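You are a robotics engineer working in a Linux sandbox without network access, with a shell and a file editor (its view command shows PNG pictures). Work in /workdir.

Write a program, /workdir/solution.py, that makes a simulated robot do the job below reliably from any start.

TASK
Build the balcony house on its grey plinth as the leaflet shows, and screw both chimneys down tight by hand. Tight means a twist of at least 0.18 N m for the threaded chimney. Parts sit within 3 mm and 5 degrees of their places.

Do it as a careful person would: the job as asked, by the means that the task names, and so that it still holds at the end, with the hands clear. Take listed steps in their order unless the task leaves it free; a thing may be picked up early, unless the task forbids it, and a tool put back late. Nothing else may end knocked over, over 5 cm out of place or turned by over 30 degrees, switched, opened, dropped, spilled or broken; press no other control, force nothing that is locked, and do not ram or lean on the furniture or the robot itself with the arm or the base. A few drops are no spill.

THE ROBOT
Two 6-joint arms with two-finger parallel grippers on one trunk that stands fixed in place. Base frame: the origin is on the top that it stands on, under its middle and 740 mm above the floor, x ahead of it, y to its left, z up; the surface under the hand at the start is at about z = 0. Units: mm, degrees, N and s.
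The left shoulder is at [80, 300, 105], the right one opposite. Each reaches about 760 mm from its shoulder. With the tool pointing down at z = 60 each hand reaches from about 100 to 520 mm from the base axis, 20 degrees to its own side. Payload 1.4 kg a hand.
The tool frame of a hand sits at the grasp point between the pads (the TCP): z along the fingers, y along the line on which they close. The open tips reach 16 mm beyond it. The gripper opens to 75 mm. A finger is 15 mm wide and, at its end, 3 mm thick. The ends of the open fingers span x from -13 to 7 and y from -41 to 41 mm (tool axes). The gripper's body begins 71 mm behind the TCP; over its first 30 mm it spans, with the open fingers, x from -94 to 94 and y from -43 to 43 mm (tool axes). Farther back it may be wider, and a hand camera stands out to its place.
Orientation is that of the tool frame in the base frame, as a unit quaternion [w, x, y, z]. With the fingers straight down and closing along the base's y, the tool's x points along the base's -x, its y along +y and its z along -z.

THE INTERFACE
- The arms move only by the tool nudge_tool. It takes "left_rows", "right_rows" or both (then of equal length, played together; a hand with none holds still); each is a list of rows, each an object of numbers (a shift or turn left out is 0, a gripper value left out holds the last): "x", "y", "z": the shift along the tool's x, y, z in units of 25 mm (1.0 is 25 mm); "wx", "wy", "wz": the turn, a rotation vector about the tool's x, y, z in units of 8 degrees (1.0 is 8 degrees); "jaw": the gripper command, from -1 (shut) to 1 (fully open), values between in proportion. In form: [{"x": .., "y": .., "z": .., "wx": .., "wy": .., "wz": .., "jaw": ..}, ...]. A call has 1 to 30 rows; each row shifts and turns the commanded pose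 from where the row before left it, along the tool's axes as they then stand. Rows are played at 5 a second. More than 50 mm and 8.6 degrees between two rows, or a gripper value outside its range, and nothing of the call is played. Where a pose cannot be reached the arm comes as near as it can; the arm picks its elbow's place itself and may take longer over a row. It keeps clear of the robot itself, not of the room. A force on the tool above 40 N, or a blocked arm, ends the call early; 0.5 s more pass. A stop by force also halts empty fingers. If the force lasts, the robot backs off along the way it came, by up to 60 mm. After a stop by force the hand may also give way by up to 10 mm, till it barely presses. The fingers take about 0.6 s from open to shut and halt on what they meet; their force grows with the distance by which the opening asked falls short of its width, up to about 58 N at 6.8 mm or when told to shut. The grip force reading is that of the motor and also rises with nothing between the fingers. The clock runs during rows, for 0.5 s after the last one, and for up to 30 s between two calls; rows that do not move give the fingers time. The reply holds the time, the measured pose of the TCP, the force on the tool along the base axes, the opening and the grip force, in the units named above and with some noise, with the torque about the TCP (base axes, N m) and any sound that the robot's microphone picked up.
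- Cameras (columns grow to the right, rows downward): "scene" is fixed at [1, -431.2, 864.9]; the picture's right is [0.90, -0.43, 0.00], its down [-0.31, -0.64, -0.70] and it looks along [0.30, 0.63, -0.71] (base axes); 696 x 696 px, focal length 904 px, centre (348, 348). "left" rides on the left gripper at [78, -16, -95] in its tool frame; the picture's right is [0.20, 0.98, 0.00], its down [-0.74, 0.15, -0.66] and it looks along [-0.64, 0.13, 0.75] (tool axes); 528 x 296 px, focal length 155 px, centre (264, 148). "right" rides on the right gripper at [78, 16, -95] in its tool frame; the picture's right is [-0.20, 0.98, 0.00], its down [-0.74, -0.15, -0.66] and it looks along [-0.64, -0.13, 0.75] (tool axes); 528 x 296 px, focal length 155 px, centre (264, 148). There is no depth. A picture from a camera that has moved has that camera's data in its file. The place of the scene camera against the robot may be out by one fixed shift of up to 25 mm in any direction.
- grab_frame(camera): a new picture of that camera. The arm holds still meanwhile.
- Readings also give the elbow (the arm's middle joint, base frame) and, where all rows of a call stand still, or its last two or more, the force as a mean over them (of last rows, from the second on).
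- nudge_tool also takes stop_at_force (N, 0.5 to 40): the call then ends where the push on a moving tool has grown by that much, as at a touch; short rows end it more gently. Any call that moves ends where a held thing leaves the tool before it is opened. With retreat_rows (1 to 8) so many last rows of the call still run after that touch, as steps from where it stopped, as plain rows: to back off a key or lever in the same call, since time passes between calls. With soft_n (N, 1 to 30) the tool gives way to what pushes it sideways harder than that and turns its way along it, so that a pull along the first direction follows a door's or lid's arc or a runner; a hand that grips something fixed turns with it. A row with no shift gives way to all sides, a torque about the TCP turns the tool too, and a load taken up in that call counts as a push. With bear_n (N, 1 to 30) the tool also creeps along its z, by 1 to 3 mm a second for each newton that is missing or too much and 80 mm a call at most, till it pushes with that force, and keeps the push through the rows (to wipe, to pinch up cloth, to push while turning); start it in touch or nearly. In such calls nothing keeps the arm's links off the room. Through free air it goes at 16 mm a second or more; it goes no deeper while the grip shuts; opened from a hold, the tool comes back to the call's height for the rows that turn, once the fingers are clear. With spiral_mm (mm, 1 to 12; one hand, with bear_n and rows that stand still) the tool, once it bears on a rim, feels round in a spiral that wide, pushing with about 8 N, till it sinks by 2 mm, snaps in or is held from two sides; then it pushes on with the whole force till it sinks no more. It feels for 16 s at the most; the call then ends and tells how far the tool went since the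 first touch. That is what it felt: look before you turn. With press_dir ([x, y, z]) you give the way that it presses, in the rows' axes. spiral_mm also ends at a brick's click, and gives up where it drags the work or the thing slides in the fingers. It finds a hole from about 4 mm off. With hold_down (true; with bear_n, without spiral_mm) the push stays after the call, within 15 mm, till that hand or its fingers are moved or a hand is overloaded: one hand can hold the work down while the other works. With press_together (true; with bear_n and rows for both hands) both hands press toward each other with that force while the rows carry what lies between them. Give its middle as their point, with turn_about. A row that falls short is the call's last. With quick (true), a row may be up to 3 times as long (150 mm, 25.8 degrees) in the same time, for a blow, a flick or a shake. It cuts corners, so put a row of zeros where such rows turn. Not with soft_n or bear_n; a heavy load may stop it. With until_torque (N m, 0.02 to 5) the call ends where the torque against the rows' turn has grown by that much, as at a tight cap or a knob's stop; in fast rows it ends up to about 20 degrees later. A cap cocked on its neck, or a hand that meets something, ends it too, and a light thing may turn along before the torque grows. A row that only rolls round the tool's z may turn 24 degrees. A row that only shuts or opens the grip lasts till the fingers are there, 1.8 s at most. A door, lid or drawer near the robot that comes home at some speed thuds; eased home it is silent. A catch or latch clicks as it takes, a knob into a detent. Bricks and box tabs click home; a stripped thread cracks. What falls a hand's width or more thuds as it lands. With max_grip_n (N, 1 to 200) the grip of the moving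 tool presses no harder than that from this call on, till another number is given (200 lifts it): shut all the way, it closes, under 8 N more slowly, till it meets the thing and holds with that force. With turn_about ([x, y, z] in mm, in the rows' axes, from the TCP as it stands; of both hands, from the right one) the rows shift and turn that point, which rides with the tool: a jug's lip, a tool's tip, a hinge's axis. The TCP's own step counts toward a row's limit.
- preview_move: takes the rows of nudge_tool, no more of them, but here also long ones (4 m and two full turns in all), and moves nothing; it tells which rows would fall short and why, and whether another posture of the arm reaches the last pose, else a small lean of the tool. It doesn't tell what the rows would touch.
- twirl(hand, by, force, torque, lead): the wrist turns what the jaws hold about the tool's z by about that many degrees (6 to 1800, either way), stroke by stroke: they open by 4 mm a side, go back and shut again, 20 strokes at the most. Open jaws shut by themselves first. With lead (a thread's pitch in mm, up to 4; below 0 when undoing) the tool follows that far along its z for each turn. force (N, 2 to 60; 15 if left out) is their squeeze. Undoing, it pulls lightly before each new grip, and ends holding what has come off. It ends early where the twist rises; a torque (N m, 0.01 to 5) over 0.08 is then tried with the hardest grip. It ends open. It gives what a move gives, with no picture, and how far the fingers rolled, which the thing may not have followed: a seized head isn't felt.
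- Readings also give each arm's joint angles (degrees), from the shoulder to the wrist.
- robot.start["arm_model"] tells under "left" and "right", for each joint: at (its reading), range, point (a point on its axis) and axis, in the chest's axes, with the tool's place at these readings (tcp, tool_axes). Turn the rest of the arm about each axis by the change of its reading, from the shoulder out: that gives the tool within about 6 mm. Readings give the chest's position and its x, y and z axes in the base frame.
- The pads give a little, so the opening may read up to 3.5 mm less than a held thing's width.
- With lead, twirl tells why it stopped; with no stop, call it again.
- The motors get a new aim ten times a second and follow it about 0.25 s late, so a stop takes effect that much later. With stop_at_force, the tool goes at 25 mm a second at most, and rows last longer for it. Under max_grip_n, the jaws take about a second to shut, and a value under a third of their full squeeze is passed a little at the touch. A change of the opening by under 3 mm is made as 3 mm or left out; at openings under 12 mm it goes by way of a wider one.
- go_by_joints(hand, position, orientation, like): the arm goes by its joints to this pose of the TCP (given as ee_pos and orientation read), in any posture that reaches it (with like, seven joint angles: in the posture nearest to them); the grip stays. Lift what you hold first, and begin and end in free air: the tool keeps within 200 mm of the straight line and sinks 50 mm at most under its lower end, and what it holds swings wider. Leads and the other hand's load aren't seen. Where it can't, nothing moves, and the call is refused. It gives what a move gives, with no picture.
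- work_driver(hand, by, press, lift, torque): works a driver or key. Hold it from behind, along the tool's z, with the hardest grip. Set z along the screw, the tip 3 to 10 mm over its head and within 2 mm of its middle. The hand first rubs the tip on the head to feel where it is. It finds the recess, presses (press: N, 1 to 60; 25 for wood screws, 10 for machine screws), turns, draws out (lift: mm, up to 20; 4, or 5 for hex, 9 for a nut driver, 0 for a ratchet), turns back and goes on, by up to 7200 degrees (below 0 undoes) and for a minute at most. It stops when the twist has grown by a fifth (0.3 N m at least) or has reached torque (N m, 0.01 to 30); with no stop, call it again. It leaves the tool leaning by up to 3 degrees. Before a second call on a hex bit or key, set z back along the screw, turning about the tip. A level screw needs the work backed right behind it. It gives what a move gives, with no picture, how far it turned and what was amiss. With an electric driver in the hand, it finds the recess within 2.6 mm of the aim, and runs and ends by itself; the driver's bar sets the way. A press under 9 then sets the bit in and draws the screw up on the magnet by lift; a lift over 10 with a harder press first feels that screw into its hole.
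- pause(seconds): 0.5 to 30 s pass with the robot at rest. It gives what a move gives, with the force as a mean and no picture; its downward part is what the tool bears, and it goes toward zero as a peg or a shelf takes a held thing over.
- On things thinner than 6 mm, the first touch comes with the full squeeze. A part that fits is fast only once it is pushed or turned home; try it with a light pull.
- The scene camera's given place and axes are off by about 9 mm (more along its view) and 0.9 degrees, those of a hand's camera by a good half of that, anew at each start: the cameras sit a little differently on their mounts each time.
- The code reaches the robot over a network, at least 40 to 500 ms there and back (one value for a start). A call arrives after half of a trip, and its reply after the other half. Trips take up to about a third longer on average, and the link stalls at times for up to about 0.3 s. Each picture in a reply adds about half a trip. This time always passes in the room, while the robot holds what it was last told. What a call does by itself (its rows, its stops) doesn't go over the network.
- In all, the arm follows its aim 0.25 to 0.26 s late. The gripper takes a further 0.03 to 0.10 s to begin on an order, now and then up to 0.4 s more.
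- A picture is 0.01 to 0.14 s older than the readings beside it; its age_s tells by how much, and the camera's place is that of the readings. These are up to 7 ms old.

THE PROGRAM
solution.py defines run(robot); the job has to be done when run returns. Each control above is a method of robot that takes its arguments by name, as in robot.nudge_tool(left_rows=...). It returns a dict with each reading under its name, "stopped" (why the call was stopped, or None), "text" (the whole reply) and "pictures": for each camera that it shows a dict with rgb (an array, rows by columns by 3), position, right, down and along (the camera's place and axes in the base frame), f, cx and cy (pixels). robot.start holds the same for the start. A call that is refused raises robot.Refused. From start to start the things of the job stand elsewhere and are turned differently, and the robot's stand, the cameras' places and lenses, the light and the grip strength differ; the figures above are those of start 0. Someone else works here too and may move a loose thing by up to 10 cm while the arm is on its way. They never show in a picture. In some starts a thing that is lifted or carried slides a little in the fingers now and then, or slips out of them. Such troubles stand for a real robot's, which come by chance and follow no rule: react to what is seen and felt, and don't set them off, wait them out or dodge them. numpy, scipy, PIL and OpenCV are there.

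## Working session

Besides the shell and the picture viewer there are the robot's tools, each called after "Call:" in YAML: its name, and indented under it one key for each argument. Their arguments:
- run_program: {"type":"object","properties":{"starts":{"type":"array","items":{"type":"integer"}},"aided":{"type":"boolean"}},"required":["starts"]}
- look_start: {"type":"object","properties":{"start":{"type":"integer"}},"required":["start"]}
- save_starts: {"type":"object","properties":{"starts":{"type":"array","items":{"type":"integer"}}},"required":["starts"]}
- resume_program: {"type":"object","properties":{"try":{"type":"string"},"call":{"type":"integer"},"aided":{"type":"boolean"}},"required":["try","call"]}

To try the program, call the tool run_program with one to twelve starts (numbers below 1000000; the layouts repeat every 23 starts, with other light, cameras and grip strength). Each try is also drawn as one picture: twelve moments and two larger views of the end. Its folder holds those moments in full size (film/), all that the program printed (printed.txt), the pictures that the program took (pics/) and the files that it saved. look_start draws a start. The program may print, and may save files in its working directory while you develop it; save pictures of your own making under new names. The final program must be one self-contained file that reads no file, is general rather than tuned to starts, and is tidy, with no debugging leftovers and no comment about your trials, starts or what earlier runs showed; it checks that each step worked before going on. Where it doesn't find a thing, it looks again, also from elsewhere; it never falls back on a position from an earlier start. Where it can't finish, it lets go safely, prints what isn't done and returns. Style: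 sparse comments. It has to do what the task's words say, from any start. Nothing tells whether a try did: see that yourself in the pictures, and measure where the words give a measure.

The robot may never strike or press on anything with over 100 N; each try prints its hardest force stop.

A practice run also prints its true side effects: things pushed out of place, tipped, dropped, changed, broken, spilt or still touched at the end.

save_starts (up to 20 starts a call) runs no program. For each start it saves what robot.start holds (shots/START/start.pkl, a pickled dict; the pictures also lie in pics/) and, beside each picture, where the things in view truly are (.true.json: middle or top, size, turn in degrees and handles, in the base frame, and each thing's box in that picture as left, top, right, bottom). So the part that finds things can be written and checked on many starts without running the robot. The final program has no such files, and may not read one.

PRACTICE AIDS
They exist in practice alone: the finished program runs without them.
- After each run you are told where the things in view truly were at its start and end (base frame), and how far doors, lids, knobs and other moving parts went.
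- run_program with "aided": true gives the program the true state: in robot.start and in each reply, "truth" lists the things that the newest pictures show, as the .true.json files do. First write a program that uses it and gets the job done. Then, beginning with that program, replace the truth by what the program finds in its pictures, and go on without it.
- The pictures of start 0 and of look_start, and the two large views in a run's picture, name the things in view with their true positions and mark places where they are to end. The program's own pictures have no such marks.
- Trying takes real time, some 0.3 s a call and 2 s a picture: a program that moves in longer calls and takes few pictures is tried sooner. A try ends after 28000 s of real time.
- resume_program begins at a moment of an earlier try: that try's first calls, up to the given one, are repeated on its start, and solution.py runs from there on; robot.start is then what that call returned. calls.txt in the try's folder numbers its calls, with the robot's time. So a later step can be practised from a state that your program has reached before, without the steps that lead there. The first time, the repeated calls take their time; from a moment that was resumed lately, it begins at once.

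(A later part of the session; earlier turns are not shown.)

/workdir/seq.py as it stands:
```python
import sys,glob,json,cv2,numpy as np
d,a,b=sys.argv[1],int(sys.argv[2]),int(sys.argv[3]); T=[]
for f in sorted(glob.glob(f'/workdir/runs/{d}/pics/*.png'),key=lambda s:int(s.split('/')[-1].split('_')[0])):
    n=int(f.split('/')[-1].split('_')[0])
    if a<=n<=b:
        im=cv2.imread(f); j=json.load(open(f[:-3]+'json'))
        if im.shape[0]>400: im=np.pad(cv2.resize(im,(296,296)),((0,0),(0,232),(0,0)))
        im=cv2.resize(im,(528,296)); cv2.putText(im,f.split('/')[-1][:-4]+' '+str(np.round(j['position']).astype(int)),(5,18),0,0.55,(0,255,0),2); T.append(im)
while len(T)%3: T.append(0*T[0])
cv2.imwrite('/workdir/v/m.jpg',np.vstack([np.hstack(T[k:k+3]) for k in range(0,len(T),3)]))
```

View /workdir/v/m.jpg

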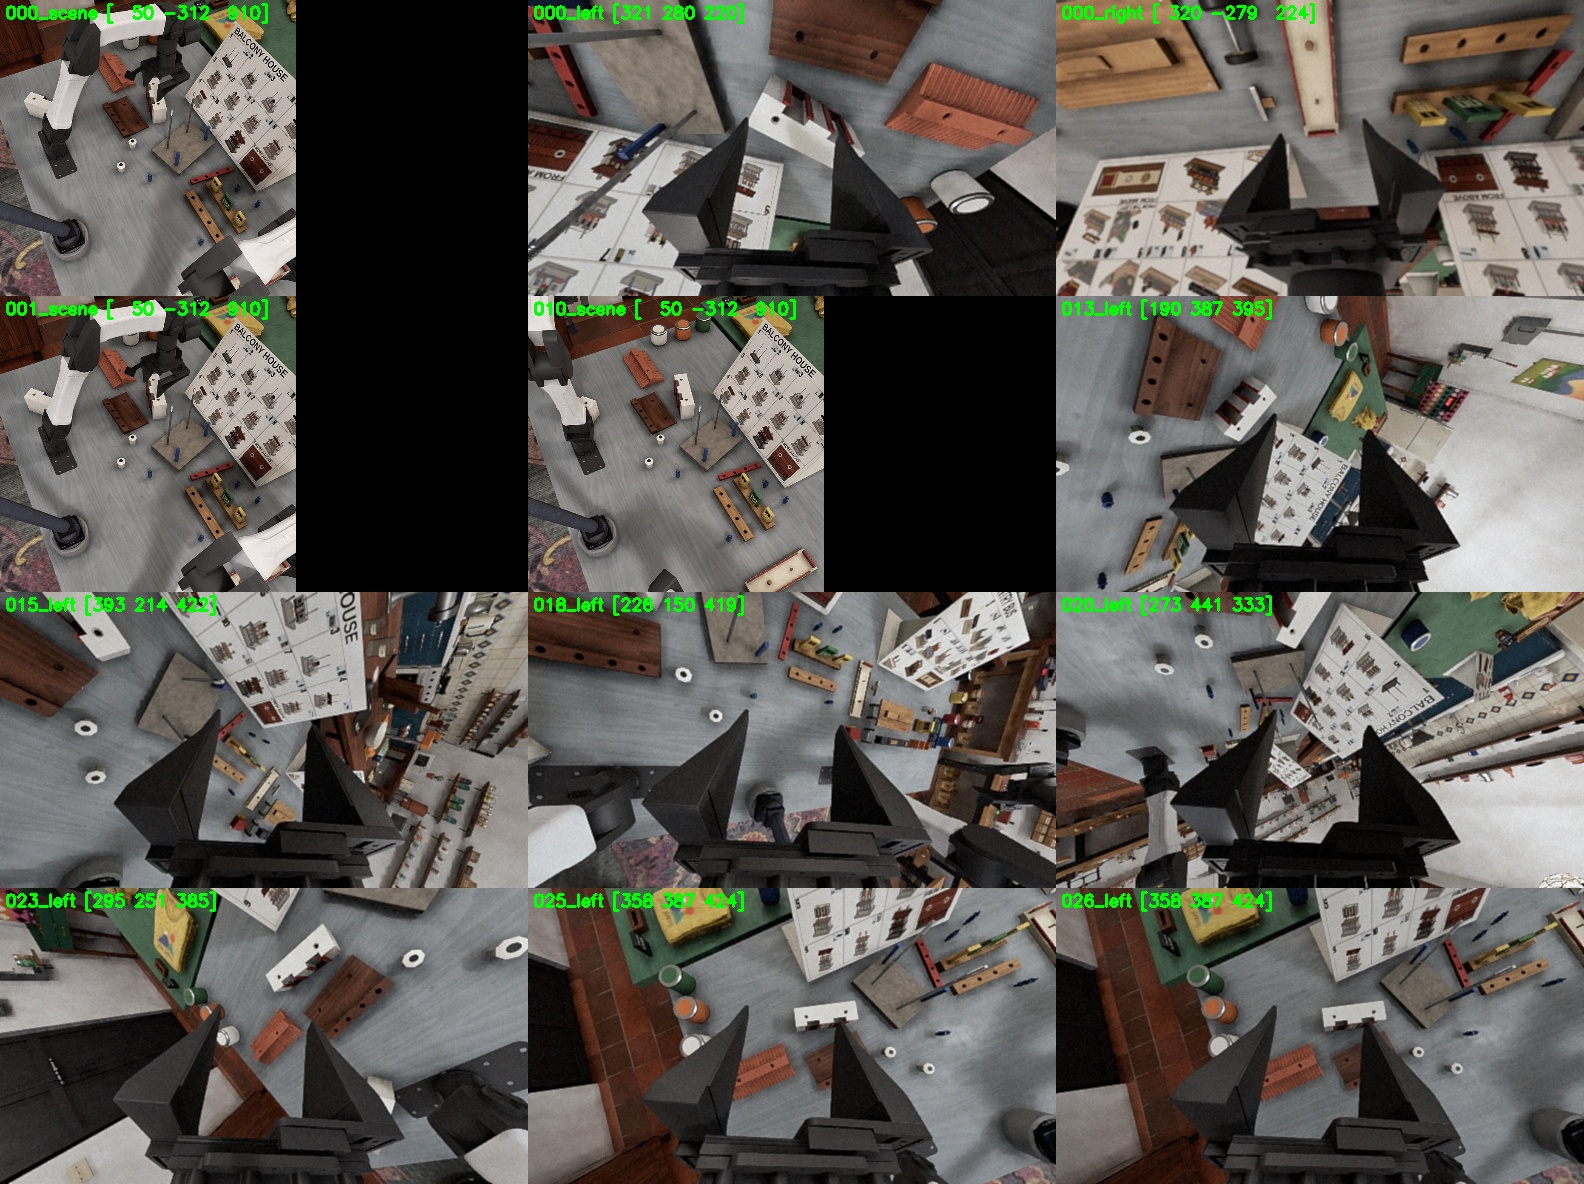

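Call:
run_program:
  starts: [105,114]
  aided: true

```text
start 105: the program ran to its end; ended at 586 s after 320 calls; force stops 0; side effects: none; picture: runs/032_start105/film.png
truly, at the start (base frame, mm): house plinth middle [412.0, -198.0, 106.0], turned 57.0 degrees; ground storey middle [142.0, 91.0, 35.0], turned -96.0 degrees; balcony floor middle [283.0, 15.0, 9.0], turned 30.0 degrees; upper storey middle [542.0, 107.0, 36.0], turned -20.0 degrees; tiled roof middle [326.0, 234.0, 18.0], turned -86.0 degrees; house door middle [430.0, -405.0, 38.0], turned -90.0 degrees; balcony shutter middle [430.0, -347.0, 38.0], turned -90.0 degrees; balcony shutter middle [430.0, -463.0, 38.0], turned -90.0 degrees; baluster middle [418.0, -499.0, 20.0], turned 15.0 degrees; baluster middle [282.0, -262.0, 20.0], turned -77.0 degrees; baluster middle [235.0, -399.0, 20.0], turned 28.0 degrees; baluster middle [260.0, -332.0, 20.0], turned 66.0 degrees; handrail middle [426.0, 4.0, 6.0], turned -80.0 degrees; threaded chimney middle [160.0, -216.0, 15.0], turned 9.0 degrees; threaded chimney middle [238.0, -287.0, 15.0], turned 13.0 degrees; lacquer tin middle [490.0, 345.0, 31.0], turned -90.0 degrees
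truly, at the end (base frame, mm): house plinth middle [390.0, -185.0, 106.0], turned -14.0 degrees; ground storey middle [397.0, -158.0, 55.0], turned -14.0 degrees; balcony floor middle [392.0, -180.0, 99.0], turned -14.0 degrees; upper storey middle [397.0, -159.0, 133.0], turned -13.0 degrees; tiled roof middle [326.0, 234.0, 18.0], turned -86.0 degrees; balcony shutter middle [363.0, -167.0, 134.0], turned -14.0 degrees; balcony shutter middle [430.0, -463.0, 38.0], turned -90.0 degrees; baluster middle [418.0, -499.0, 20.0], turned 15.0 degrees; baluster middle [282.0, -262.0, 20.0], turned -77.0 degrees; baluster middle [235.0, -399.0, 20.0], turned 28.0 degrees; baluster middle [260.0, -332.0, 20.0], turned 66.0 degrees; handrail middle [426.0, 4.0, 6.0], turned -80.0 degrees; threaded chimney middle [160.0, -216.0, 15.0], turned 9.0 degrees; threaded chimney middle [238.0, -287.0, 15.0], turned 13.0 degrees; leaflet middle [634.0, -187.0, 133.0], turned -91.0 degrees
Setback: the ground storey is not where it was

start 114: the program ran to its end; ended at 589 s after 319 calls; force stops 0; side effects: none; picture: runs/032_start114/film.png
truly, at the start (base frame, mm): house plinth middle [425.0, 123.0, 106.0], turned 16.0 degrees; ground storey middle [89.0, 445.0, 35.0], turned 130.0 degrees; balcony floor middle [314.0, 325.0, 9.0], turned -86.0 degrees; upper storey middle [426.0, 319.0, 36.0], turned -107.0 degrees; tiled roof middle [368.0, 531.0, 18.0], turned -90.0 degrees; house door middle [430.0, -105.0, 38.0], turned -90.0 degrees; balcony shutter middle [430.0, -47.0, 38.0], turned -90.0 degrees; balcony shutter middle [430.0, -163.0, 38.0], turned -90.0 degrees; baluster middle [309.0, -164.0, 20.0], turned 96.0 degrees; baluster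 middle [275.0, 69.0, 20.0], turned -6.0 degrees; baluster middle [492.0, -78.0, 20.0], turned -165.0 degrees; baluster middle [513.0, -145.0, 20.0], turned -69.0 degrees; handrail middle [453.0, -2.0, 6.0], turned -7.0 degrees; threaded chimney middle [216.0, 144.0, 15.0], turned 125.0 degrees; threaded chimney middle [285.0, 206.0, 15.0], turned 13.0 degrees; bus roof middle [380.0, -305.0, 13.0], turned 0.0 degrees
truly, at the end (base frame, mm): house plinth middle [235.0, -156.0, 106.0], turned -26.0 degrees; ground storey middle [81.0, 541.0, 35.0], turned -141.0 degrees; balcony floor middle [314.0, 325.0, 9.0], turned -86.0 degrees; upper storey middle [428.0, 327.0, 36.0], turned -111.0 degrees; tiled roof middle [368.0, 531.0, 18.0], turned -90.0 degrees; house door middle [430.0, -105.0, 38.0], turned -90.0 degrees; balcony shutter middle [430.0, -47.0, 38.0], turned -90.0 degrees; balcony shutter middle [430.0, -163.0, 38.0], turned -90.0 degrees; baluster middle [333.0, -193.0, 7.0], turned -149.0 degrees; baluster middle [53.0, -2.0, 6.0], turned -12.0 degrees; baluster middle [492.0, -78.0, 20.0], turned -165.0 degrees; baluster middle [513.0, -145.0, 20.0], turned -69.0 degrees; handrail middle [455.0, -5.0, 6.0], turned -4.0 degrees; threaded chimney middle [216.0, 144.0, 15.0], turned 125.0 degrees; threaded chimney middle [276.0, 219.0, 15.0], turned 31.0 degrees; bus chassis middle [215.0, -580.0, 19.0], turned -90.0 degrees
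Setback: the ground storey is not in its place
Setback: the left arm fell short of its aim
Setback: the left arm fell short of its aim
Setback: the left arm fell short of its aim
Setback: the left arm fell short of its aim
Setback: the left arm fell short of its aim
Setback: the house is not to be seen in its place
Setback: the house is not to be seen in its place
Setback: the left arm fell short of its aim
Setback: the house is not to be seen in its place
Setback: the house is not to be seen in its place
Setback: the house is not to be seen in its place
Setback: the house is not to be seen in its place
Not done: ground storey not fitted, door not fitted, floor not fitted, upper storey not fitted, shutter not fitted, shutter not fitted, baluster not fitted, baluster not fitted, baluster not fitted, baluster not fitted, handrail not fitted, roof not fitted, chimney not fitted, chimney not fitted
```

```bash
cd /workdir && grep -v "File\|Traceback" runs/032_start114/log.txt | cut -c1-260 | head -130
```

```text
     reading plinth [array([24.12,  0.83]), array([12.09,  0.42])]
     hunt plinth [431.03 149.86  16.  ] 2 0.83
     reading roof [array([0.81, 0.81])]
     hunt roof [368.89 521.29  18.  ] 1 0.81
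     reading floor [array([16.18,  0.91]), array([6.84, 0.37])]
     hunt floor [318.5  338.58   8.9 ] 2 0.91
     reading door [array([0.8, 0.8])]
     hunt door [441.  -89.   31.4] 2 0.8
     reading shutter [array([0.83, 0.83])]
     hunt shutter [ 438.  -149.    31.4] 2 0.83
     reading shutter [array([0.77, 0.77])]
     hunt shutter [438.  -32.   31.4] 2 0.77
     reading door rack [array([0.6, 0.6]), array([0.89, 0.89])]
     hunt door rack [ 363.01 -111.6     8.9 ] 2 0.89
     reading leaflet [array([0.51, 0.51])]
     hunt leaflet [705.9 139.  132.5] 2 0.51
     hunt leaflet [ 56.55 422.05 132.5 ] 1 0.06
     hunt upper storey [ 63.14 499.63  36.  ] 1 0.24
     reading upper storey [array([5.11, 0.31]), array([3.33, 0.23]), array([6.42, 0.36]), array([3.51, 0.23])]
     hunt upper storey [417.15 279.01  36.  ] 2 0.36
     reading upper storey [array([4.98, 0.3 ]), array([3.31, 0.23]), array([6.35, 0.36]), array([3.41, 0.22])]
     hunt upper storey [422.28 289.27  36.  ] 2 0.36
     hunt upper storey [478.72 612.5   36.  ] 2 0.16
     hunt upper storey [488.98 643.29  36.  ] 2 0.16
     hunt upper storey [437.68 858.77  36.  ] 1 0.1
     reading ground storey [array([6.89, 0.89]), array([4.1 , 0.39]), array([5.29, 0.68]), array([3.72, 0.36])]
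     hunt ground storey [ 62.49 502.65  35.  ] 1 0.89
     reading handrail [array([12.99,  0.89]), array([8.01, 0.54]), array([8.79, 0.64])]
     hunt handrail [430.22  14.45   5.4 ] 2 0.89
     reading baluster [array([0.82, 0.82])]
     hunt baluster [495.  -65.   19.7] 2 0.82
     reading baluster [array([0.82, 0.82])]
     hunt baluster [276.   82.   19.7] 2 0.82
     reading baluster [array([0.82, 0.82])]
     hunt baluster [ 513.  -134.    19.7] 2 0.82
     reading baluster [array([0.83, 0.83])]
     hunt baluster [ 309.  -152.    19.7] 2 0.83
     reading chimney [array([0.91, 0.91])]
     hunt chimney [285. 217.  15.] 2 0.91
     reading chimney [array([0.92, 0.92])]
     hunt chimney [216. 154.  15.] 2 0.92
[8 13s cpu5] first sight 16 ['door rack', 'upper storey']
     still moving [0.74 0.12]
     still moving [0.74 0.13]
     still moving [0.72 0.33]
[25 46s cpu5] mount left [-2.7  -0.08  5.01 -0.54 -0.05  0.69] [  0.91 157.  ]
     still moving [0.81 0.18]
     still moving [0.61 0.05]
     still moving [0.74 0.23]
     still moving [0.66 0.24]
[46 78s cpu6] mount right [-1.28  3.58 -9.22  0.44 -0.52 -0.04] [  0.88 131.76]
     shot left 13 [  5.29 -21.56  11.24  -0.46  -0.43  -3.86] 0.85 207
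     shot left 13 [-15.75 -28.16  -2.04  -2.91   0.89  -3.7 ] 0.76 286
     shot left 6 [-0.33 -1.16  0.17 -0.02 -0.09  0.09] 0.82 368
     shot left 6 [-1.25  2.71  1.23  0.26 -0.08  0.35] 0.79 295
     shot left 6 [ 2.13  1.16 -1.03  0.41 -0.26 -0.01] 0.86 265
     shot left 3 [-0.36 -0.87  0.79 -0.06  0.14  0.13] 0.8 423
     shot left 3 [ 0.21  0.21  0.31  0.04 -0.18  0.05] 0.85 269
     shot right 13 [-11.93   2.51  -0.84   0.75   2.95  -4.18] 0.65 316
     shot right 13 [-12.29   3.29   0.67   0.37   3.18  -3.86] 0.75 406
     shot right 6 [ 1.61  0.4  -0.66  0.04  0.01 -0.  ] 0.7 369
     shot right 6 [ 6.39  2.16  3.55  0.62 -0.62 -0.41] 0.71 349
     shot right 6 [ 2.04  0.02 -0.13  0.05  0.03 -0.14] 0.71 343
     shot right 3 [-0.25  0.18 -1.77  0.01  0.16  0.  ] 0.75 378
     shot right 3 [ 0.67 -0.44 -2.5   0.09  0.11 -0.06] 0.77 277
     shot right 3 [ 2.72 -0.2   0.8  -0.05 -0.29  0.04] 0.72 306
     reading plinth [array([26.08,  0.78]), array([11.42,  0.33])]
     reading roof [array([0.86, 0.86])]
     reading floor [array([21.19,  0.87]), array([10.21,  0.39])]
     reading door [array([0.63, 0.63])]
     reading shutter [array([0.7, 0.7])]
     reading shutter [array([0.65, 0.65])]
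     reading peg rack [array([0.59, 0.59]), array([0.84, 0.84])]
     reading leaflet [array([0.2, 0.2])]
     reading ground storey [array([0., 0.]), array([0., 0.]), array([0., 0.]), array([0., 0.])]
     reading handrail [array([16.15,  0.85]), array([9.33, 0.48]), array([10.64,  0.59])]
     reading baluster [array([0.7, 0.7])]
     reading baluster [array([0.76, 0.76])]
     reading baluster [array([0.69, 0.69])]
     reading baluster [array([0.71, 0.71])]
     reading chimney [array([0.87, 0.87])]
     reading chimney [array([0.84, 0.84])]
[46 78s cpu10] reviewed 15 14 ['door rack', 'leaflet', 'upper storey', 'ground storey']
     reading door rack [array([0.87, 0.87]), array([0., 0.])]
     hunt door rack [ 422.66 -138.72    8.9 ] 6 0.87
     reading leaflet [array([0.5, 0.5])]
     hunt leaflet [506.1  122.35 132.5 ] 7 0.5
     hunt leaflet [439.5  288.85 132.5 ] 4 0.07
     hunt leaflet [556.05 222.25 132.5 ] 4 0.0
     hunt leaflet [705.9  122.35 132.5 ] 1 0.0
     reading leaflet [array([0.39, 0.39])]
     hunt leaflet [ 705.9 -493.7  132.5] 1 0.39
     reading upper storey [array([10.39,  0.45]), array([9.43, 0.48]), array([18.29,  0.79]), array([8.9 , 0.44])]
     hunt upper storey [453.07 361.1   36.  ] 8 0.79
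     hunt ground storey [419.74 272.99  35.  ] 7 0.0
     hunt ground storey [440.15 262.79  35.  ] 7 0.0
     hunt ground storey [567.74 196.44  35.  ] 7 0.0
     hunt ground storey [572.84 196.44  35.  ] 7 0.0
     hunt ground storey [644.29 -89.36  35.  ] 4 0.0
     hunt ground storey [ 588.15 -114.88   35.  ] 4 0.07
     hunt ground storey [557.53  94.37  35.  ] 3 0.0
     hunt ground storey [567.74  99.47  35.  ] 3 0.0
[46 78s cpu14] hunted ['ground storey']
     still moving [1.46 0.35]
     still moving [0.7  0.29]
     hunt ground storey [486.08 630.24  35.  ] 1 0.16
     reading ground storey [array([4.38, 0.81]), array([4.7 , 0.95]), array([3.65, 0.72]), array([4.64, 0.93])]
     hunt ground storey [139.04 436.31  35.  ] 1 0.93
     hunt ground storey [526.91 201.54  35.  ] 3 0.0
     hunt ground storey [511.6  170.92  35.  ] 3 0.0
     hunt ground storey [ 552.43 -109.77   35.  ] 2 0.04
     hunt ground storey [ 562.64 -109.77   35.  ] 2 0.0
     reading ground storey [array([2.1 , 0.16]), array([1.96, 0.14]), array([1.42, 0.11]), array([2.34, 0.16]), array([1.93, 0.15]), array([1.12, 0.08]), array([1.2, 0.1]), array([1.39, 0.1 ])]
     reading ground storey [array([1.82, 0.15]), array([2.45, 0.17]), array([1.99, 0.15]), array([2.23, 0.16]), array([1.47, 0.12]), array([1.47, 0.1 ]), array([1.71, 0.13]), array([1.7 , 0.12])]
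     reading ground storey [array([1.65, 0.14]), array([2.6 , 0.19]), array([2.18, 0.17]), array([1.96, 0.14]), array([1.5 , 0.12]), array([1.42, 0.1 ]), array([1.58, 0.12]), array([1.59, 0.12])]
     locate ground storey [0.31 0.28 0.26 0.24] [(0.16, array([712., -37., 286.])), (0.17, array([688., -43., 289.])), (0.19, array([680., -43., 290.]))]
[61 122s cpu20] sighted ground storey 0.19 [679.92 -43.41 289.65] [ 0.1   0.99 -0.12]
[61 122s cpu20] searched [430.   0.  25.] ['ground storey']
     still moving [1.51 0.28]
     hunt ground storey [486.08 630.24  35.  ] 1 0.15
     reading ground storey [array([4.25, 0.8 ]), array([4.61, 0.93]), array([3.6 , 0.72]), array([4.46, 0.91])]
     hunt ground storey [139.04 436.31  35.  ] 1 0.93
[74 154s cpu20] searched [170.   0.  25.] []
     still moving [0.69 0.13]
     still moving [0.81 0.14]
     still moving [1.05 0.25]
     shot right 2 [ 0.31 -0.67 -0.23  0.05 -0.06 -0.05] 0.72 506
     shot right 2 [-1.32  0.04  0.2  -0.06  0.22  0.  ] 0.74 358
     shot right 2 [ 1.25  0.36 -0.03  0.14 -0.03 -0.2 ] 0.77 279
     shot left 2 [ 2.13 -0.66  2.5  -0.85  0.04 -0.18] 0.67 75
```

```bash
cd /workdir && sed -n '/calibrated/,$p' runs/032_start114/log.txt | grep -v "File\|Traceback\|^     \(reading\|hunt\|still\|hold try\)" | cut -c1-240 | head -90; sed -n 1,260p src/find.py
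```

```text
[97 211s cpu23] calibrated 24 [    0.8  12249.63] [] rms [0.17 0.12 0.11 0.04 0.05 0.04]
     left [-0.27 -0.04 -0.42  1.48 -2.39  3.11  0.    0.03  0.1   0.51  0.91  0.   -3.52 -0.13  5.55 -0.49  0.29  0.54  7.54  1.86 -0.76 -0.02 -0.32  0.    0.15]
     right [-0.22  0.72 -0.39 -0.5   0.65 -5.31 -0.    0.01  0.08  0.31  1.01 -0.   -1.11  3.8  -9.83  0.41 -0.58 -0.15 -3.93  0.07  1.6   0.03 -0.79 -0.    0.18]
[97 211s cpu23] rest right 290.0
[97 211s cpu24] drag planned [14.29 79.06]
[100 223s cpu24] refind plinth [-0.3   0.09  0.27  0.08 -0.13 -0.03] [0.76 0.72] [  0.76   0.95 253.61]
[102 224s cpu24] refind plinth [ 0.24 -0.05 -0.09 -0.01 -0.05  0.02] [0.77] [  0.77   0.91 226.52]
[107 229s cpu25] at grasp [ 0.71 -0.18  1.22  0.03 -0.05  0.55] [ 0.17 -0.14 -1.41]
[108 230s cpu25] shut 8.8 8.4 [ 0.07  0.28 -1.81]
[110 240s cpu25] lag [ 0.91 -1.07  0.  ]
[111 240s cpu25] dragged [-3.2   2.06 -1.64 -0.5   0.29  1.98] 8.8
[115 243s cpu25] house [-0.1   1.4   1.43  0.43 -0.33  0.96] [0.83] [array([  0.8 , 259.86]), array([  0.85, 330.53])]
[115 243s cpu25] LEG ground storey left [168.98 -59.69] pinch [-42.     1.65  54.  ] lean 0.0 [ 1.   30.38  0.    0.  ]
[118 250s cpu25] refind ground storey [-0.67  0.43  0.04  0.05 -0.06  0.13] [0.59 0.55] [  0.59   0.76 118.88]
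[120 252s cpu25] refind ground storey [-0.21  0.11 -0.11  0.02 -0.   -0.03] [0.57] [  0.57   0.81 150.05]
[127 258s cpu25] at grasp [-0.78  1.32  1.18 -0.56  0.24 -0.86] [-1.51 -0.25 -1.18]
[128 260s cpu25] shut 42.8 43.3 [-1.31 -0.22 -1.16]
[130 261s cpu25] hold ground storey [ 0.72 -0.02 -1.29  0.28 -0.37  0.43] [1.82 0.   0.   0.  ] [array([  0.4 , 149.49])]
[132 268s cpu26] hold ground storey [ 0.58 -0.11 -1.44  0.34 -0.66  0.5 ] [1.74 0.   0.   0.  ] [array([  0.16, 138.32])]
[134 270s cpu26] lower -2.5 [-0.54 -0.55  3.47] [ 0.08  0.17 -0.08] [ 0.1 -0.9  3. ]
[138 274s cpu26] refind ground storey [ 0.05 -0.18  0.19 -0.01  0.01 -0.04] [0.57 0.53] [  0.57   0.74 120.53]
[138 274s cpu26] LEG ground storey left final pinch [-54.     1.65  52.  ] lean 56.0 [ 0.   16.06  0.    0.  ]
[140 280s cpu26] refind ground storey [ 0.23  0.62 -0.03  0.05 -0.13  0.21] [0.64 0.62] [  0.66   0.55 102.52]
[142 282s cpu26] refind ground storey [ 0.23  0.16  0.11  0.12 -0.05  0.11] [0.73] [  0.73   0.64 102.82]
[144 284s cpu26] at grasp [ 0.01 -0.33 -0.43 -0.1  -0.04 -0.41] [-0.02  0.49  0.23]
[145 285s cpu26] shut 42.8 43.3 [-0.22  0.69 -1.17]
[147 286s cpu26] hold ground storey [-1.78  0.2  -0.42 -0.37 -1.12  0.42] [3.01] [array([  0.72, 117.84])]
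[151 290s cpu26] house [-0.43  0.67  0.15  0.04  0.05  0.16] [0.83] [array([ 0.72, 62.81]), array([  0.84, 329.58])]
[151 290s cpu27] hold ground storey [-2.02  0.32 -0.15 -0.08  0.16  0.71] [2.9 0.  0.  0. ] [array([ 0.69, 92.27]), array([  0.46, 356.43])]
[159 296s cpu27] house [-0.34  0.38  0.26  0.12  0.04  0.05] [0.82] [array([ 0.71, 57.34]), array([  0.84, 326.98])]
[159 296s cpu27] hold ground storey [-2.12  0.29 -0.03 -0.15  0.13  0.71] [2.73 2.59] [array([ 0.65, 89.79]), array([  0.45, 363.04])]
[163 300s cpu27]    TRUE rel [ -0.86   2.82 193.3 ] -180.0 tilt 1 est [  0.63  -0.51 194.42] [-0.28  0.15  0.1 ] plinth [413.0, 132.0, 106.0] -60.0
[164 302s cpu27] lower 182.3 [-1.24 -0.71 -1.34] [ 0.04  0.62 -0.35] [ 0.2 -0.6 -0.4]
[165 304s cpu27] lower 145.34 [-1.88 -0.52 -0.65] [-0.09  1.02 -0.  ] [ 1.3 -1.4 -1.2]
[166 305s cpu27] lower 108.38 [-2.03 -0.68 -0.41] [-0.1   0.5  -0.16] [ 1.2  0.4 -1. ]
[167 307s cpu27] lower 71.42 [-2.2  -0.46 -1.13] [-0.04  0.52 -0.1 ] [ 0.   0.1 -1.9]
[168 308s cpu27] lower 34.46 [-2.11 -0.81  0.23] [-0.12  0.96 -0.22] [-0.3  0.3 -1.9]
[169 310s cpu27] lower -2.5 [-1.82 -0.83  3.64] [-0.15  0.49 -0.19] [-4.5  2.   2.7]
[170 311s cpu27]    TRUE rel [0.38 0.95 0.3 ] -180.0 tilt 1 est [-0.49 -1.75  1.36] [-0.37  0.21  0.04] plinth [413.0, 133.0, 106.0] -60.0
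[174 313s cpu27] house [-0.08 -0.46  0.09  0.18  0.05 -0.26] [0.79] [array([  0.72, 223.8 ]), array([  0.84, 256.5 ])]
[174 313s cpu29] gauge ground storey [-0.6  -1.87  0.3   0.53  0.02  0.21] 0.38 [(0.38, 0.3), (0.38, 0.5), (0.18, 7.2), (0.17, 11.1)] [  0.13   0.37 445.59]
[174 313s cpu29]    TRUE rel [-0.12  0.08  0.3 ] -180.0 tilt 0 est [-0.58 -2.19  0.29] [0.53 0.02 0.21] plinth [413.0, 133.0, 106.0] -60.0
[179 326s cpu30] house [-1.06  0.49 -0.34 -0.08  0.06  0.15] [0.76] [array([  0.75, 133.05]), array([  0.72, 216.59]), array([  0.79, 181.75])]
[179 326s cpu34] gauge ground storey [-0.28 -2.34  0.52  0.14 -0.07 -0.16] 0.33 [(0.33, 0.5), (0.27, -0.0), (0.11, 6.3), (0.1, 12.5)] [  0.12   0.37 816.79]
[179 326s cpu34]    TRUE rel [-0.12  0.08  0.3 ] -180.0 tilt 0 est [-0.32 -2.43  0.52] [ 0.14 -0.07 -0.16] plinth [413.0, 133.0, 106.0] -60.0
[184 339s cpu34] house [ 0.29  0.24  0.22 -0.05 -0.13 -0.01] [0.75 0.75 0.75 0.75] [array([  0.67, 191.36]), array([  0.73, 173.28]), array([  0.82, 256.29])]
[184 339s cpu39] gauge ground storey [-0.43 -2.12  0.52  0.25 -0.04 -0.13] 0.34 [(0.34, 0.5), (0.22, 1.2), (0.12, 6.7), (0.12, 10.4)] [  0.17   0.25 577.93]
[184 339s cpu39]    TRUE rel [-0.12  0.08  0.3 ] -180.0 tilt 0 est [-0.45 -2.27  0.52] [ 0.25 -0.04 -0.13] plinth [413.0, 133.0, 106.0] -60.0
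[184 339s cpu39] SETBACK the ground storey is not in its place
[184 339s cpu39] vs truth chi -0,-4,0/22 | flo 1,-5,-0/-1 | roo 1,-5,0/0 | han -1,-6,-1/-1 | chi -1,-4,0/22 | pli 0,-6,-0/0 | bal -0,-5,-0 | bal -2,-6,-0 | bal -1,-6,-0 | shu -2,-6,-0/-1 | bal -1,-6,-0 | shu -1,-6,-0/0 | doo -1,-6,-0/-0 | u
[200 373s cpu40] house [-0.38  0.03  0.04  0.06  0.02 -0.05] [0.54 0.53 0.53 0.3  0.53 0.53 0.54 0.53 0.53 0.53 0.53 0.54 0.37] [array([  0.19, 137.42]), array([  0.12, 221.57]), array([  0.13, 199.06]), array([  0.41, 201.67]), array([  0.
     locate ground storey [1.06 1.05 1.02 0.97] [(0.65, array([437., 142.,  55.]))]
[200 373s cpu43] sighted ground storey 0.65 [437.1  142.34  54.59] [ 0.    0.01 -1.  ]
     locate ground storey [1.05 1.02 1.   0.97] [(0.73, array([437., 142.,  55.])), (0.73, array([437., 142.,  55.]))]
[210 400s cpu50] located ground storey 0.73 [437.07 142.28  55.1 ] [-0.  0. -1.] None [   0.73    0.85 1070.04]
[210 400s cpu50] searched [434.91 140.43  25.  ] []
[210 400s cpu51] LEG ground storey left [206.89 -20.54] pinch [-58.     1.65  16.  ] lean 127.5 [ 4.   51.35  0.    1.  ]
[212 412s cpu51] refind ground storey [-0.16  0.91  0.21  0.06  0.41 -0.03] [0.82 0.77] [  0.81   0.77 109.89]
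[215 414s cpu51] refind ground storey [ 0.28  0.06 -0.03 -0.06  0.1   0.12] [0.77] [  0.77   0.76 137.17]
[217 416s cpu51] at grasp [ 0.48  0.66 -0.2   0.03  0.09 -0.34] [ 0.35  0.72 -0.26]
[218 418s cpu51] shut 42.6 43.3 [-0.05  0.72 -0.75]
[220 419s cpu51] hold ground storey [-1.98  0.13  0.5  -0.14 -0.34 -0.03] [3.14] [array([ 0.82, 87.21])]
[222 424s cpu52] hold ground storey [-1.38  0.12 -2.85 -0.13  1.06 -0.64] [2.87] [array([ 0.74, 90.23])]
[223 426s cpu52] SETBACK the left arm fell short of its aim
[223 426s cpu52] vs truth chi 9,-17,0/4 | flo 1,-5,-0/-1 | roo 1,-5,0/0 | han -3,-3,-1/-4 | chi -1,-4,0/22 | pli 206,160,-0/-22 | bal 220,66,14 | bal -2,-6,-0 | bal -1,-6,-0 | shu -2,-6,-0/-1 | bal -1,-6,-0 | shu -1,-6,-0/0 | doo -1,-6,-0/-
[226 428s cpu52] hold ground storey [-1.19  0.01 -3.27 -0.39  1.79 -0.71] [3.04] [array([ 0.8 , 85.51])]
[229 431s cpu52] hold ground storey [-1.59  0.01 -2.87 -0.93  3.31 -0.57] [3.01] [array([ 0.78, 91.86])]
[230 432s cpu52] SETBACK the left arm fell short of its aim
[230 432s cpu52] vs truth chi 9,-17,0/4 | flo 1,-5,-0/-1 | roo 1,-5,0/0 | han -3,-3,-1/-4 | chi -1,-4,0/22 | pli 277,212,-0/15 | bal 219,70,14 | bal -2,-6,-0 | bal -1,-6,-0 | shu -2,-6,-0/-1 | bal -1,-6,-0 | shu -1,-6,-0/0 | doo -1,-6,-0/-0
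[233 434s cpu52] hold ground storey [-1.67 -0.05 -3.07 -1.06  5.13 -0.9 ] [2.92] [array([ 0.75, 91.85])]
[235 437s cpu52] hold ground storey [-1.75  0.1  -3.07 -1.4   5.89 -1.14] [3.29] [array([ 0.85, 91.72])]
[241 443s cpu52] SETBACK the left arm fell short of its aim
[241 443s cpu52] vs truth chi 9,-17,0/4 | flo 1,-5,-0/-1 | roo 1,-5,0/0 | han -3,-3,-1/-4 | chi -1,-4,0/22 | pli 218,174,-0/60 | bal -34,228,-0 | bal -2,-6,-0 | bal -1,-6,-0 | shu -2,-6,-0/-1 | bal -1,-6,-0 | shu -1,-6,-0/0 | doo -1,-6,-0/-
[245 445s cpu52] hold ground storey [-1.78  0.2  -3.05 -1.43  7.24 -1.24] [3.35] [array([ 0.86, 92.78])]
[248 448s cpu53] hold ground storey [-1.96  0.15 -2.6  -1.2   7.95 -1.37] [3.21] [array([ 0.82, 92.62])]
[254 454s cpu53] SETBACK the left arm fell short of its aim
[254 454s cpu53] vs truth chi 9,-17,0/4 | flo 1,-5,-0/-1 | roo 1,-5,0/0 | han -3,-3,-1/-4 | chi -1,-4,0/22 | pli 216,227,-0/15 | bal -34,228,-0 | bal -2,-6,-0 | bal -1,-6,-0 | shu -2,-6,-0/-1 | bal -1,-6,-0 | shu -1,-6,-0/0 | doo -1,-6,-0/-
[258 456s cpu53] hold ground storey [-1.81  0.16 -3.59 -1.29  9.9  -1.18] [2.85] [array([ 0.73, 92.37])]
[261 458s cpu53] hold ground storey [-1.99  0.15 -3.25 -1.48 11.44 -1.17] [3.14] [array([ 0.82, 89.57])]
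[262 460s cpu53] SETBACK the left arm fell short of its aim
[262 460s cpu53] vs truth chi 9,-17,0/4 | flo 1,-5,-0/-1 | roo 1,-5,0/0 | han -3,-3,-1/-4 | chi -1,-4,0/22 | pli 274,227,-0/5 | bal -34,228,-0 | bal -2,-6,-0 | bal -1,-6,-0 | shu -2,-6,-0/-1 | bal -1,-6,-0 | shu -1,-6,-0/0 | doo -1,-6,-0/-0
[266 462s cpu53] hold ground storey [-1.98  0.17 -3.57 -1.48 12.84 -1.06] [3.22] [array([ 0.83, 90.48])]
[266 462s cpu53] no low route
[270 474s cpu53] hold ground storey [-1.72 -0.17 -4.63 -1.35 12.93 -1.17] [1.76 0.   0.   0.  ] [array([  0.21, 121.17])]
[277 481s cpu53] lower -2.5 [-6.2  -1.66 -6.86] [-1.01  2.46 -0.04] [ 0.2 -0.6 -2.6]
[281 485s cpu54] refind ground storey [  0.01   2.09 -11.51  -5.58  -0.    -0.  ] [0.12 0.41] [ 0.45  0.69 85.98]
[287 503s cpu54] house [38.69 68.95  0.09 -0.03  0.02 -4.47] [0.1  0.12 0.1  0.11 0.17 0.12 0.12 0.18 0.14 0.12 0.12 0.15 0.11] [array([  0.  , 137.21]), array([  0.  , 141.99]), array([  0.  , 331.26])]
[287 503s cpu54] SETBACK the house is not to be seen in its place
[287 503s cpu54] vs truth chi 9,-17,0/4 | flo 1,-5,-0/-1 | roo 1,-5,0/0 | han -3,-3,-1/-4 | chi -1,-4,0/22 | pli 199,171,-0/-23 | bal -34,228,-0 | bal -2,-6,-0 | bal -1,-6,-0 | shu -2,-6,-0/-1 | bal -1,-6,-0 | shu -1,-6,-0/0 | doo -1,-6,-0/
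[290 516s cpu54] HEARD the left forearm leant on something, up to 9 N
from see import *

# ---------------------------------------------------------------- finding things

STOCK = {"plinth": 1, "roof": 1, "floor": 1, "door": 1, "shutter": 2, "door rack": 1, "peg rack": 1,
         "leaflet": 2, "upper storey": 1, "ground storey": 1, "handrail": 1, "baluster": 4, "chimney": 2}
FIXTURES = ("door rack", "peg rack", "leaflet")
SYMMETRY = {"roof": 2, "handrail": 2, "door": 2, "shutter": 2, "door rack": 2, "peg rack": 2,
            "chimney": 8, "baluster": 24}
LOOKALIKES = [("ground storey", "upper storey"), ("door rack", "peg rack")]
PANELS = ("door", "shutter")
FACING_ROBOT = rz(-90)
RACK_FLOOR = 6.0
SIDES_DOWN = [rx(90), ry(90), rx(-90), ry(-90), rx(180)]
TOPPLED = {"ground storey": SIDES_DOWN, "upper storey": SIDES_DOWN, "door": SIDES_DOWN[:2],
           "shutter": SIDES_DOWN[:2], "floor": [rx(188.4), rx(90)], "baluster": [rx(90)],
           "roof": [rx(221.5), rx(180), ry(90)], "handrail": [rx(90)], "chimney": [rx(85.2), rx(180)]}


def twins(name):
    """The turns that leave a part looking the same."""
    return rz(np.linspace(0, 360, SYMMETRY.get(name, 1), endpoint=False))


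def bottom(name, poses):
    return (poses[..., 2, :3] @ SHAPES[name].corners.T).min(-1) + poses[..., 2, 3]


def on_table(name, poses):
    return raised(poses, -bottom(name, poses))


@functools.cache
def rests(name):
    """Poses in which a part may lie at the origin, the upright one first."""
    return on_table(name, np.array([np.eye(4), *TOPPLED.get(name, [])]))


def tipping(a, b):
    """The least turn from one direction to another, as a rotation vector."""
    return unit(np.cross(a, b)) * np.degrees(np.arccos(np.clip((a * b).sum(-1, keepdims=True), -1, 1)))


def turned_about(point, v):
    return shift(point) @ untwist(np.concatenate([0 * v, v], -1)) @ shift(-point)


class Part(Node):
    """A thing of the kit. Its base is the height that it rests at, or None if it is propped up."""

    def __init__(self, name, T, base=0.0):
        super().__init__(T, shape=SHAPES[name])
        self.name, self.base = name, base

    @property
    def racked(self):
        return self.base == RACK_FLOOR

    @property
    def upset(self):
        return bool(self.base is None or self.world[2, 2] < 0.9)

    def level(self, base):
        """The nearest pose in which the part would rest at that height."""
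        T, ups = self.world, (rests(self.name)[:, None] @ twins(self.name))[..., 2, :3].reshape(-1, 3)
        T = T @ turned_about(self.shape.middle, tipping(ups[(ups @ T[2, :3]).argmax()], T[2, :3]))
        return raised(on_table(self.name, T), base)

    def off(self, T):
        return norm(apply(T, self.shape.corners) - apply(self.world, self.shape.corners)).max()

    def loosen(self, slide, swivel, rise=0.25, tilt=0.15):
        """Sets the spread round the present pose, given along and across the table."""
        R = self.world[:3, :3] ** 2
        self.put(self.T, np.sqrt(np.square([(slide, slide, rise), (tilt, tilt, swivel)]) @ R).ravel())

    def ground(self, slide, swivel):
        """As loosen, round the pose in which the part rests."""
        if self.base is None:
            return self.loosen(slide, swivel, slide, swivel)
        self.loosen(slide, swivel)
        self.prior = self.level(self.base)

    def depth_in(self, other):
        """How deep the middles of this part's solids lie in another's."""
        p = apply(inv(other.world) @ self.world, (self.shape.low + self.shape.high) / 2)[:, None]
        return np.minimum(p - other.shape.low, other.shape.high - p).min(2).max()


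def sightings(view, name, known):
    """Places on the table where a picture shows a part's paint that nothing known explains."""
    shape = SHAPES[name]
    paint, step, height = shape.paint[0], max(3.0, shape.radius / 16), 16 if name == "plinth" else shape.middle[2]
    grid = lattice(np.arange(-60, 720, step), np.arange(-860, 860, step), [height])[:, :, 0]
    uv = view.project(grid)
    mass = lookup(view.paint_maps[paint], uv) / np.float32(255) * view.within(uv)
    mass[(mass < 0.4) | (norm(grid - view.eye) > min(0.15 * shape.radius, 3.2) * view.f)] = 0
    if name.endswith("rack"):
        mass *= np.any([norm(grid - k.middle) < 130 for k in known if k.name in PANELS], 0)
    hit = cast(view.eye, unit(grid[mass > 0] - view.eye), [*known, *view.robot_bodies])[1]
    mass[mass > 0] *= ~np.isin(hit, (paint, ROBOT, PAPER, STEEL))
    size = 0.3 * shape.radius / step
    peak = cv2.GaussianBlur(mass, (0, 0), size) - 0.8 * cv2.GaussianBlur(mass, (0, 0), 3 * size)
    i, j = np.nonzero((peak == cv2.dilate(peak, np.ones((int(2 * size) * 2 + 1,) * 2))) & (peak > 0.08))
    return [(peak[i[k], j[k]], grid[i[k], j[k]], view) for k in np.argsort(-peak[i, j])[:7]]


def gathered(seen, radius):
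    """Joins sightings of the same place: spots with their views, the likeliest first."""
    while seen:
        peaks, spots = (np.array([s[k] for s in seen]) for k in (0, 1))
        near = norm(spots[:, None] - spots) < radius
        group = near[(near @ peaks ** 2).argmax()]
        yield sorted((s[1:] for s, inside in zip(seen, group) if inside),
                     key=lambda s: norm(s[0] - s[1].eye) / s[1].f + 9 * (not best_views([s[1]], s[0], 1, 30)))
        seen = [s for s, inside in zip(seen, group) if not inside]


def guesses(matcher, name, spot, known):
    """The poses round a spot that suit one picture best."""
    shape, view, base = SHAPES[name], matcher.view, RACK_FLOOR * (name in PANELS)
    pixels = shape.radius * view.f / norm(spot - view.eye)
    blurs = (5.0, 2.4, 1.6) if pixels > 70 else (2.4, 1.6, 1.0) if pixels > 15 else (1.6, 1.0, 1.0)
    starts, swivel = raised(rz(np.arange(0, 360 / SYMMETRY.get(name, 1), 22.5)), base), 7
    starts = shift((spot - apply_all(starts, shape.middle[None])[:, 0]) * (1, 1, 0)) @ starts
    if name == "leaflet":
        offsets = lattice((-40, 10, 60), (-90, -30, 30, 90), [-spot[2]]).reshape(-1, 3)
        starts, swivel = shift(spot + offsets) @ FACING_ROBOT, 2.5
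    found = []
    for T in starts:
        part = Part(name, T, base)
        part.loosen(min(2 + shape.radius / 7, 22), swivel)
        found.append((matcher.search([part], part, part.spread, known, blurs, 400), part))
    found.sort(key=lambda f: -f[0])
    return [part for score, part in found[:3] if score > max(0.2, 0.75 * found[0][0])]


def rate(part, outlines, views, others, benefit=0.15):
    """Tells from 0 to 1 how well a part suits the pictures; None if they hardly show it."""
    edges, amount = agreement(outlines, part)
    if amount < 3 + part.shape.radius / 5:
        return None
    colour = colour_agreement(views, part, [k for k in others if k is not part])
    part.dbg = edges, colour, amount  # DEV
    return edges * min(1.0, benefit + colour)


def judge(part, views, known, slack=1.0):
    others = [k for k in known if k is not part]
    part.loosen(6, 6, *((6, 6) if part.base is None else (0.25 * slack ** 2, 0.15 * slack)))
    merit = rate(part, align(views, [part], [part], others), views, others)
    return 0.0 if merit is None or any(part.depth_in(k) > 3.5 for k in others) else merit


def best_views(views, point, count, rim=3):
    views = [v for v in views if v.within(v.project(point), rim)
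             and cast(v.eye, unit([point - v.eye]), v.robot_bodies)[0][0] > norm(point - v.eye)]
    return sorted(views, key=lambda v: norm(point - v.eye) / v.f)[:count]


def lacking(name, known):
    return STOCK[name] - sum(part.name == name for part in known)


def least_merit(name):
    return 0.3 if name == "leaflet" else 0.5


def best_reading(part, views, others, slack=1.0):
    """Tries a part as its lookalike and turned round; gives the merit and the best of them."""
    names = next((group for group in LOOKALIKES if part.name in group), [part.name])
    turns = [np.eye(4), rx(180)][:1 + part.upset]
    if part.name == "handrail":  # alike on both sides, and nearly so one hole along
        turns = [turns[-1 if part.world[2, 2] < 0 else 0] @ shift((x, 0, 0)) for x in (0, -PEG_PITCH, PEG_PITCH)]
    if part.name not in (*SYMMETRY, "leaflet"):
        turns += [T @ rz(180) for T in turns]
    middle, rated = part.shape.middle, []
    for name, half_turn in itertools.product(names, turns):
        option = Part(name, part.world @ shift(middle) @ half_turn @ shift(-middle), part.base)
        merit = judge(option, views, others, slack)
        amount = sum(Outline(view, option, others).weight.sum() for view in views) if len(turns) > 1 else 1
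        rated.append((merit * amount ** 0.5, merit, option))
    log("reading", part.name, [np.round(r[:2], 2) for r in rated], level=2)  # DEV
    first, second = (sorted(rated, key=lambda r: -r[0]) * 2)[:2]
    close = first is not second and second[0] > 0.75 * first[0]
    upset = close and second[0] > first[0] * math.exp(0.15 * paint_lead(views, first[2], second[2], others))
    return (second if upset else first)[1:]


def one_hole_along(part, views, known):
    """Whether this is the handrail, and the pictures show it a hole's distance from where it is thought to be."""
    if part.name != "handrail":
        return False
    others = [k for k in known if k is not part]
    shifted = [Part(part.name, part.world @ shift((k * PEG_PITCH, 0, 0))) for k in BOTH]
    log("one hole", [round(paint_lead(views, option, part, others), 2) for option in shifted])  # DEV
    return any(paint_lead(views, option, part, others) > 0.4 for option in shifted)


def at_rest(merit, part, views, others):
    """Takes a part as lying flat on the table or standing in its rack, if that suits the pictures as well."""
    for base in (RACK_FLOOR, 0.0) if part.name in PANELS and part.world[2, 2] > 0.9 else (0.0,):
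        flat = Part(part.name, part.level(base), base)
        gap = part.off(flat.T)
        if gap < 2 or gap < 9 and judge(flat, views, others) > 0.92 * merit:
            return flat
    return part


def hunt(names, views, known, slack=1.0):
    """Adds to the known parts the upright ones of these kinds that one view shows and others bear out."""
    seen = {name: [] for name in names if lacking(name, known)}
    for view, name in itertools.product(views, seen):
        seen[name] += sightings(view, name, known)
    for name, shape in ((name, SHAPES[name]) for name in seen):
        for group in itertools.islice(gathered(seen[name], 8 + shape.radius / 2), lacking(name, known) + 3):
            for spot, view in group[:2 * bool(lacking(name, known))]:
                matcher, some = Matcher(view, shape.paint[0]), list(dict.fromkeys([view] + best_views(views, spot, 5)))
                rated = [(judge(part, some[:3], known, slack), part) for part in guesses(matcher, name, spot, known)]
                merit, part = max(rated, key=lambda r: r[0], default=(0, None))
                if merit > 0.6 * least_merit(name):
                    merit, part = best_reading(part, some, known, slack)
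                log("hunt", name, spot, len(group), merit, level=2)  # DEV
                if merit > least_merit(name) and lacking(part.name, known):
                    known.append(part)
                    break


def review(known, views):
    """Takes the best reading of each part, and drops what the views don't bear out."""
    rated = [best_reading(part, best_views(views, part.middle, 7), [k for k in known if k is not part])
             for part in known]
    known.clear()
    for merit, part in sorted(rated, key=lambda r: -r[0]):
        if merit > 0.8 * least_merit(part.name) and lacking(part.name, known):
            known.append(part)


# ---------------------------------------------------------------- finding a fallen part, however it lies

SKETCH_POINTS = 72


@functools.cache
def sketches(name):
    """A part's edges as seen from all round: the directions, and for each the points, tangents, weights and inner sides."""
    part, k = Part(name, shift(300 * UP)), np.arange(140)
    cameras = shift(part.middle) @ rz(137.5 * k) @ ry(np.degrees(np.arccos(1 - (k + 0.5) / 70))) @ shift(-330 * UP)
    picture, rows = dict(rgb=np.zeros((200, 200, 3)), f=2200 / part.shape.radius ** 0.5, cx=100, cy=100), []
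    for camera in cameras:
        o = Outline(View(picture, Node(camera)), part)
        some = np.resize(np.argsort(-o.weight * RANDOM.uniform(0.3, 1, len(o.weight))), SKETCH_POINTS)
        rows.append(np.c_[o.points, o.along, o.weight, o.inward][some].T)
    return -cameras[:, :3, 2], np.float32(rows)


class Clues:
    """What one picture shows of a missing part round a point: edges, and paint that nothing known explains."""

    def __init__(self, view, name, point, known):
```

```bash
cd /workdir && ls runs/031_start105/pics/*.png | sed 's/.*\///;s/.png//' | tr '\n' ' '; python seq.py 031_start105 150 200
```

```text
000_left 000_right 000_scene 001_scene 010_scene 013_right 015_right 016_right 019_right 021_right 025_right 028_right 029_right 031_right 036_left 038_left 039_left 042_left 045_left 047_left 050_left 052_left 053_left 056_left 061_right 064_right 065_right 068_right 069_right 071_right 072_right 075_right 077_scene 080_right 082_scene 085_left 087_left 089_left 091_left 096_left 098_scene 101_left 103_left 105_left 108_left 110_left 111_left 114_left 116_left 120_right 123_right 124_right 127_right 129_right 131_right 134_right 135_right 139_right 143_right 144_scene 156_right 157_scene 160_left 162_left 163_scene 167_left 169_left 178_left 183_right 186_right 187_right 188_scene 197_right 198_right 200_right 201_scene 205_right 207_right 217_right 219_right 223_right 224_right 226_right 230_right 232_right 237_right 241_right 242_right 243_right 247_right 251_right 253_right 258_right 262_right 266_right 268_right 272_right 275_right 279_right 280_right 282_right 286_right 288_right 
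```

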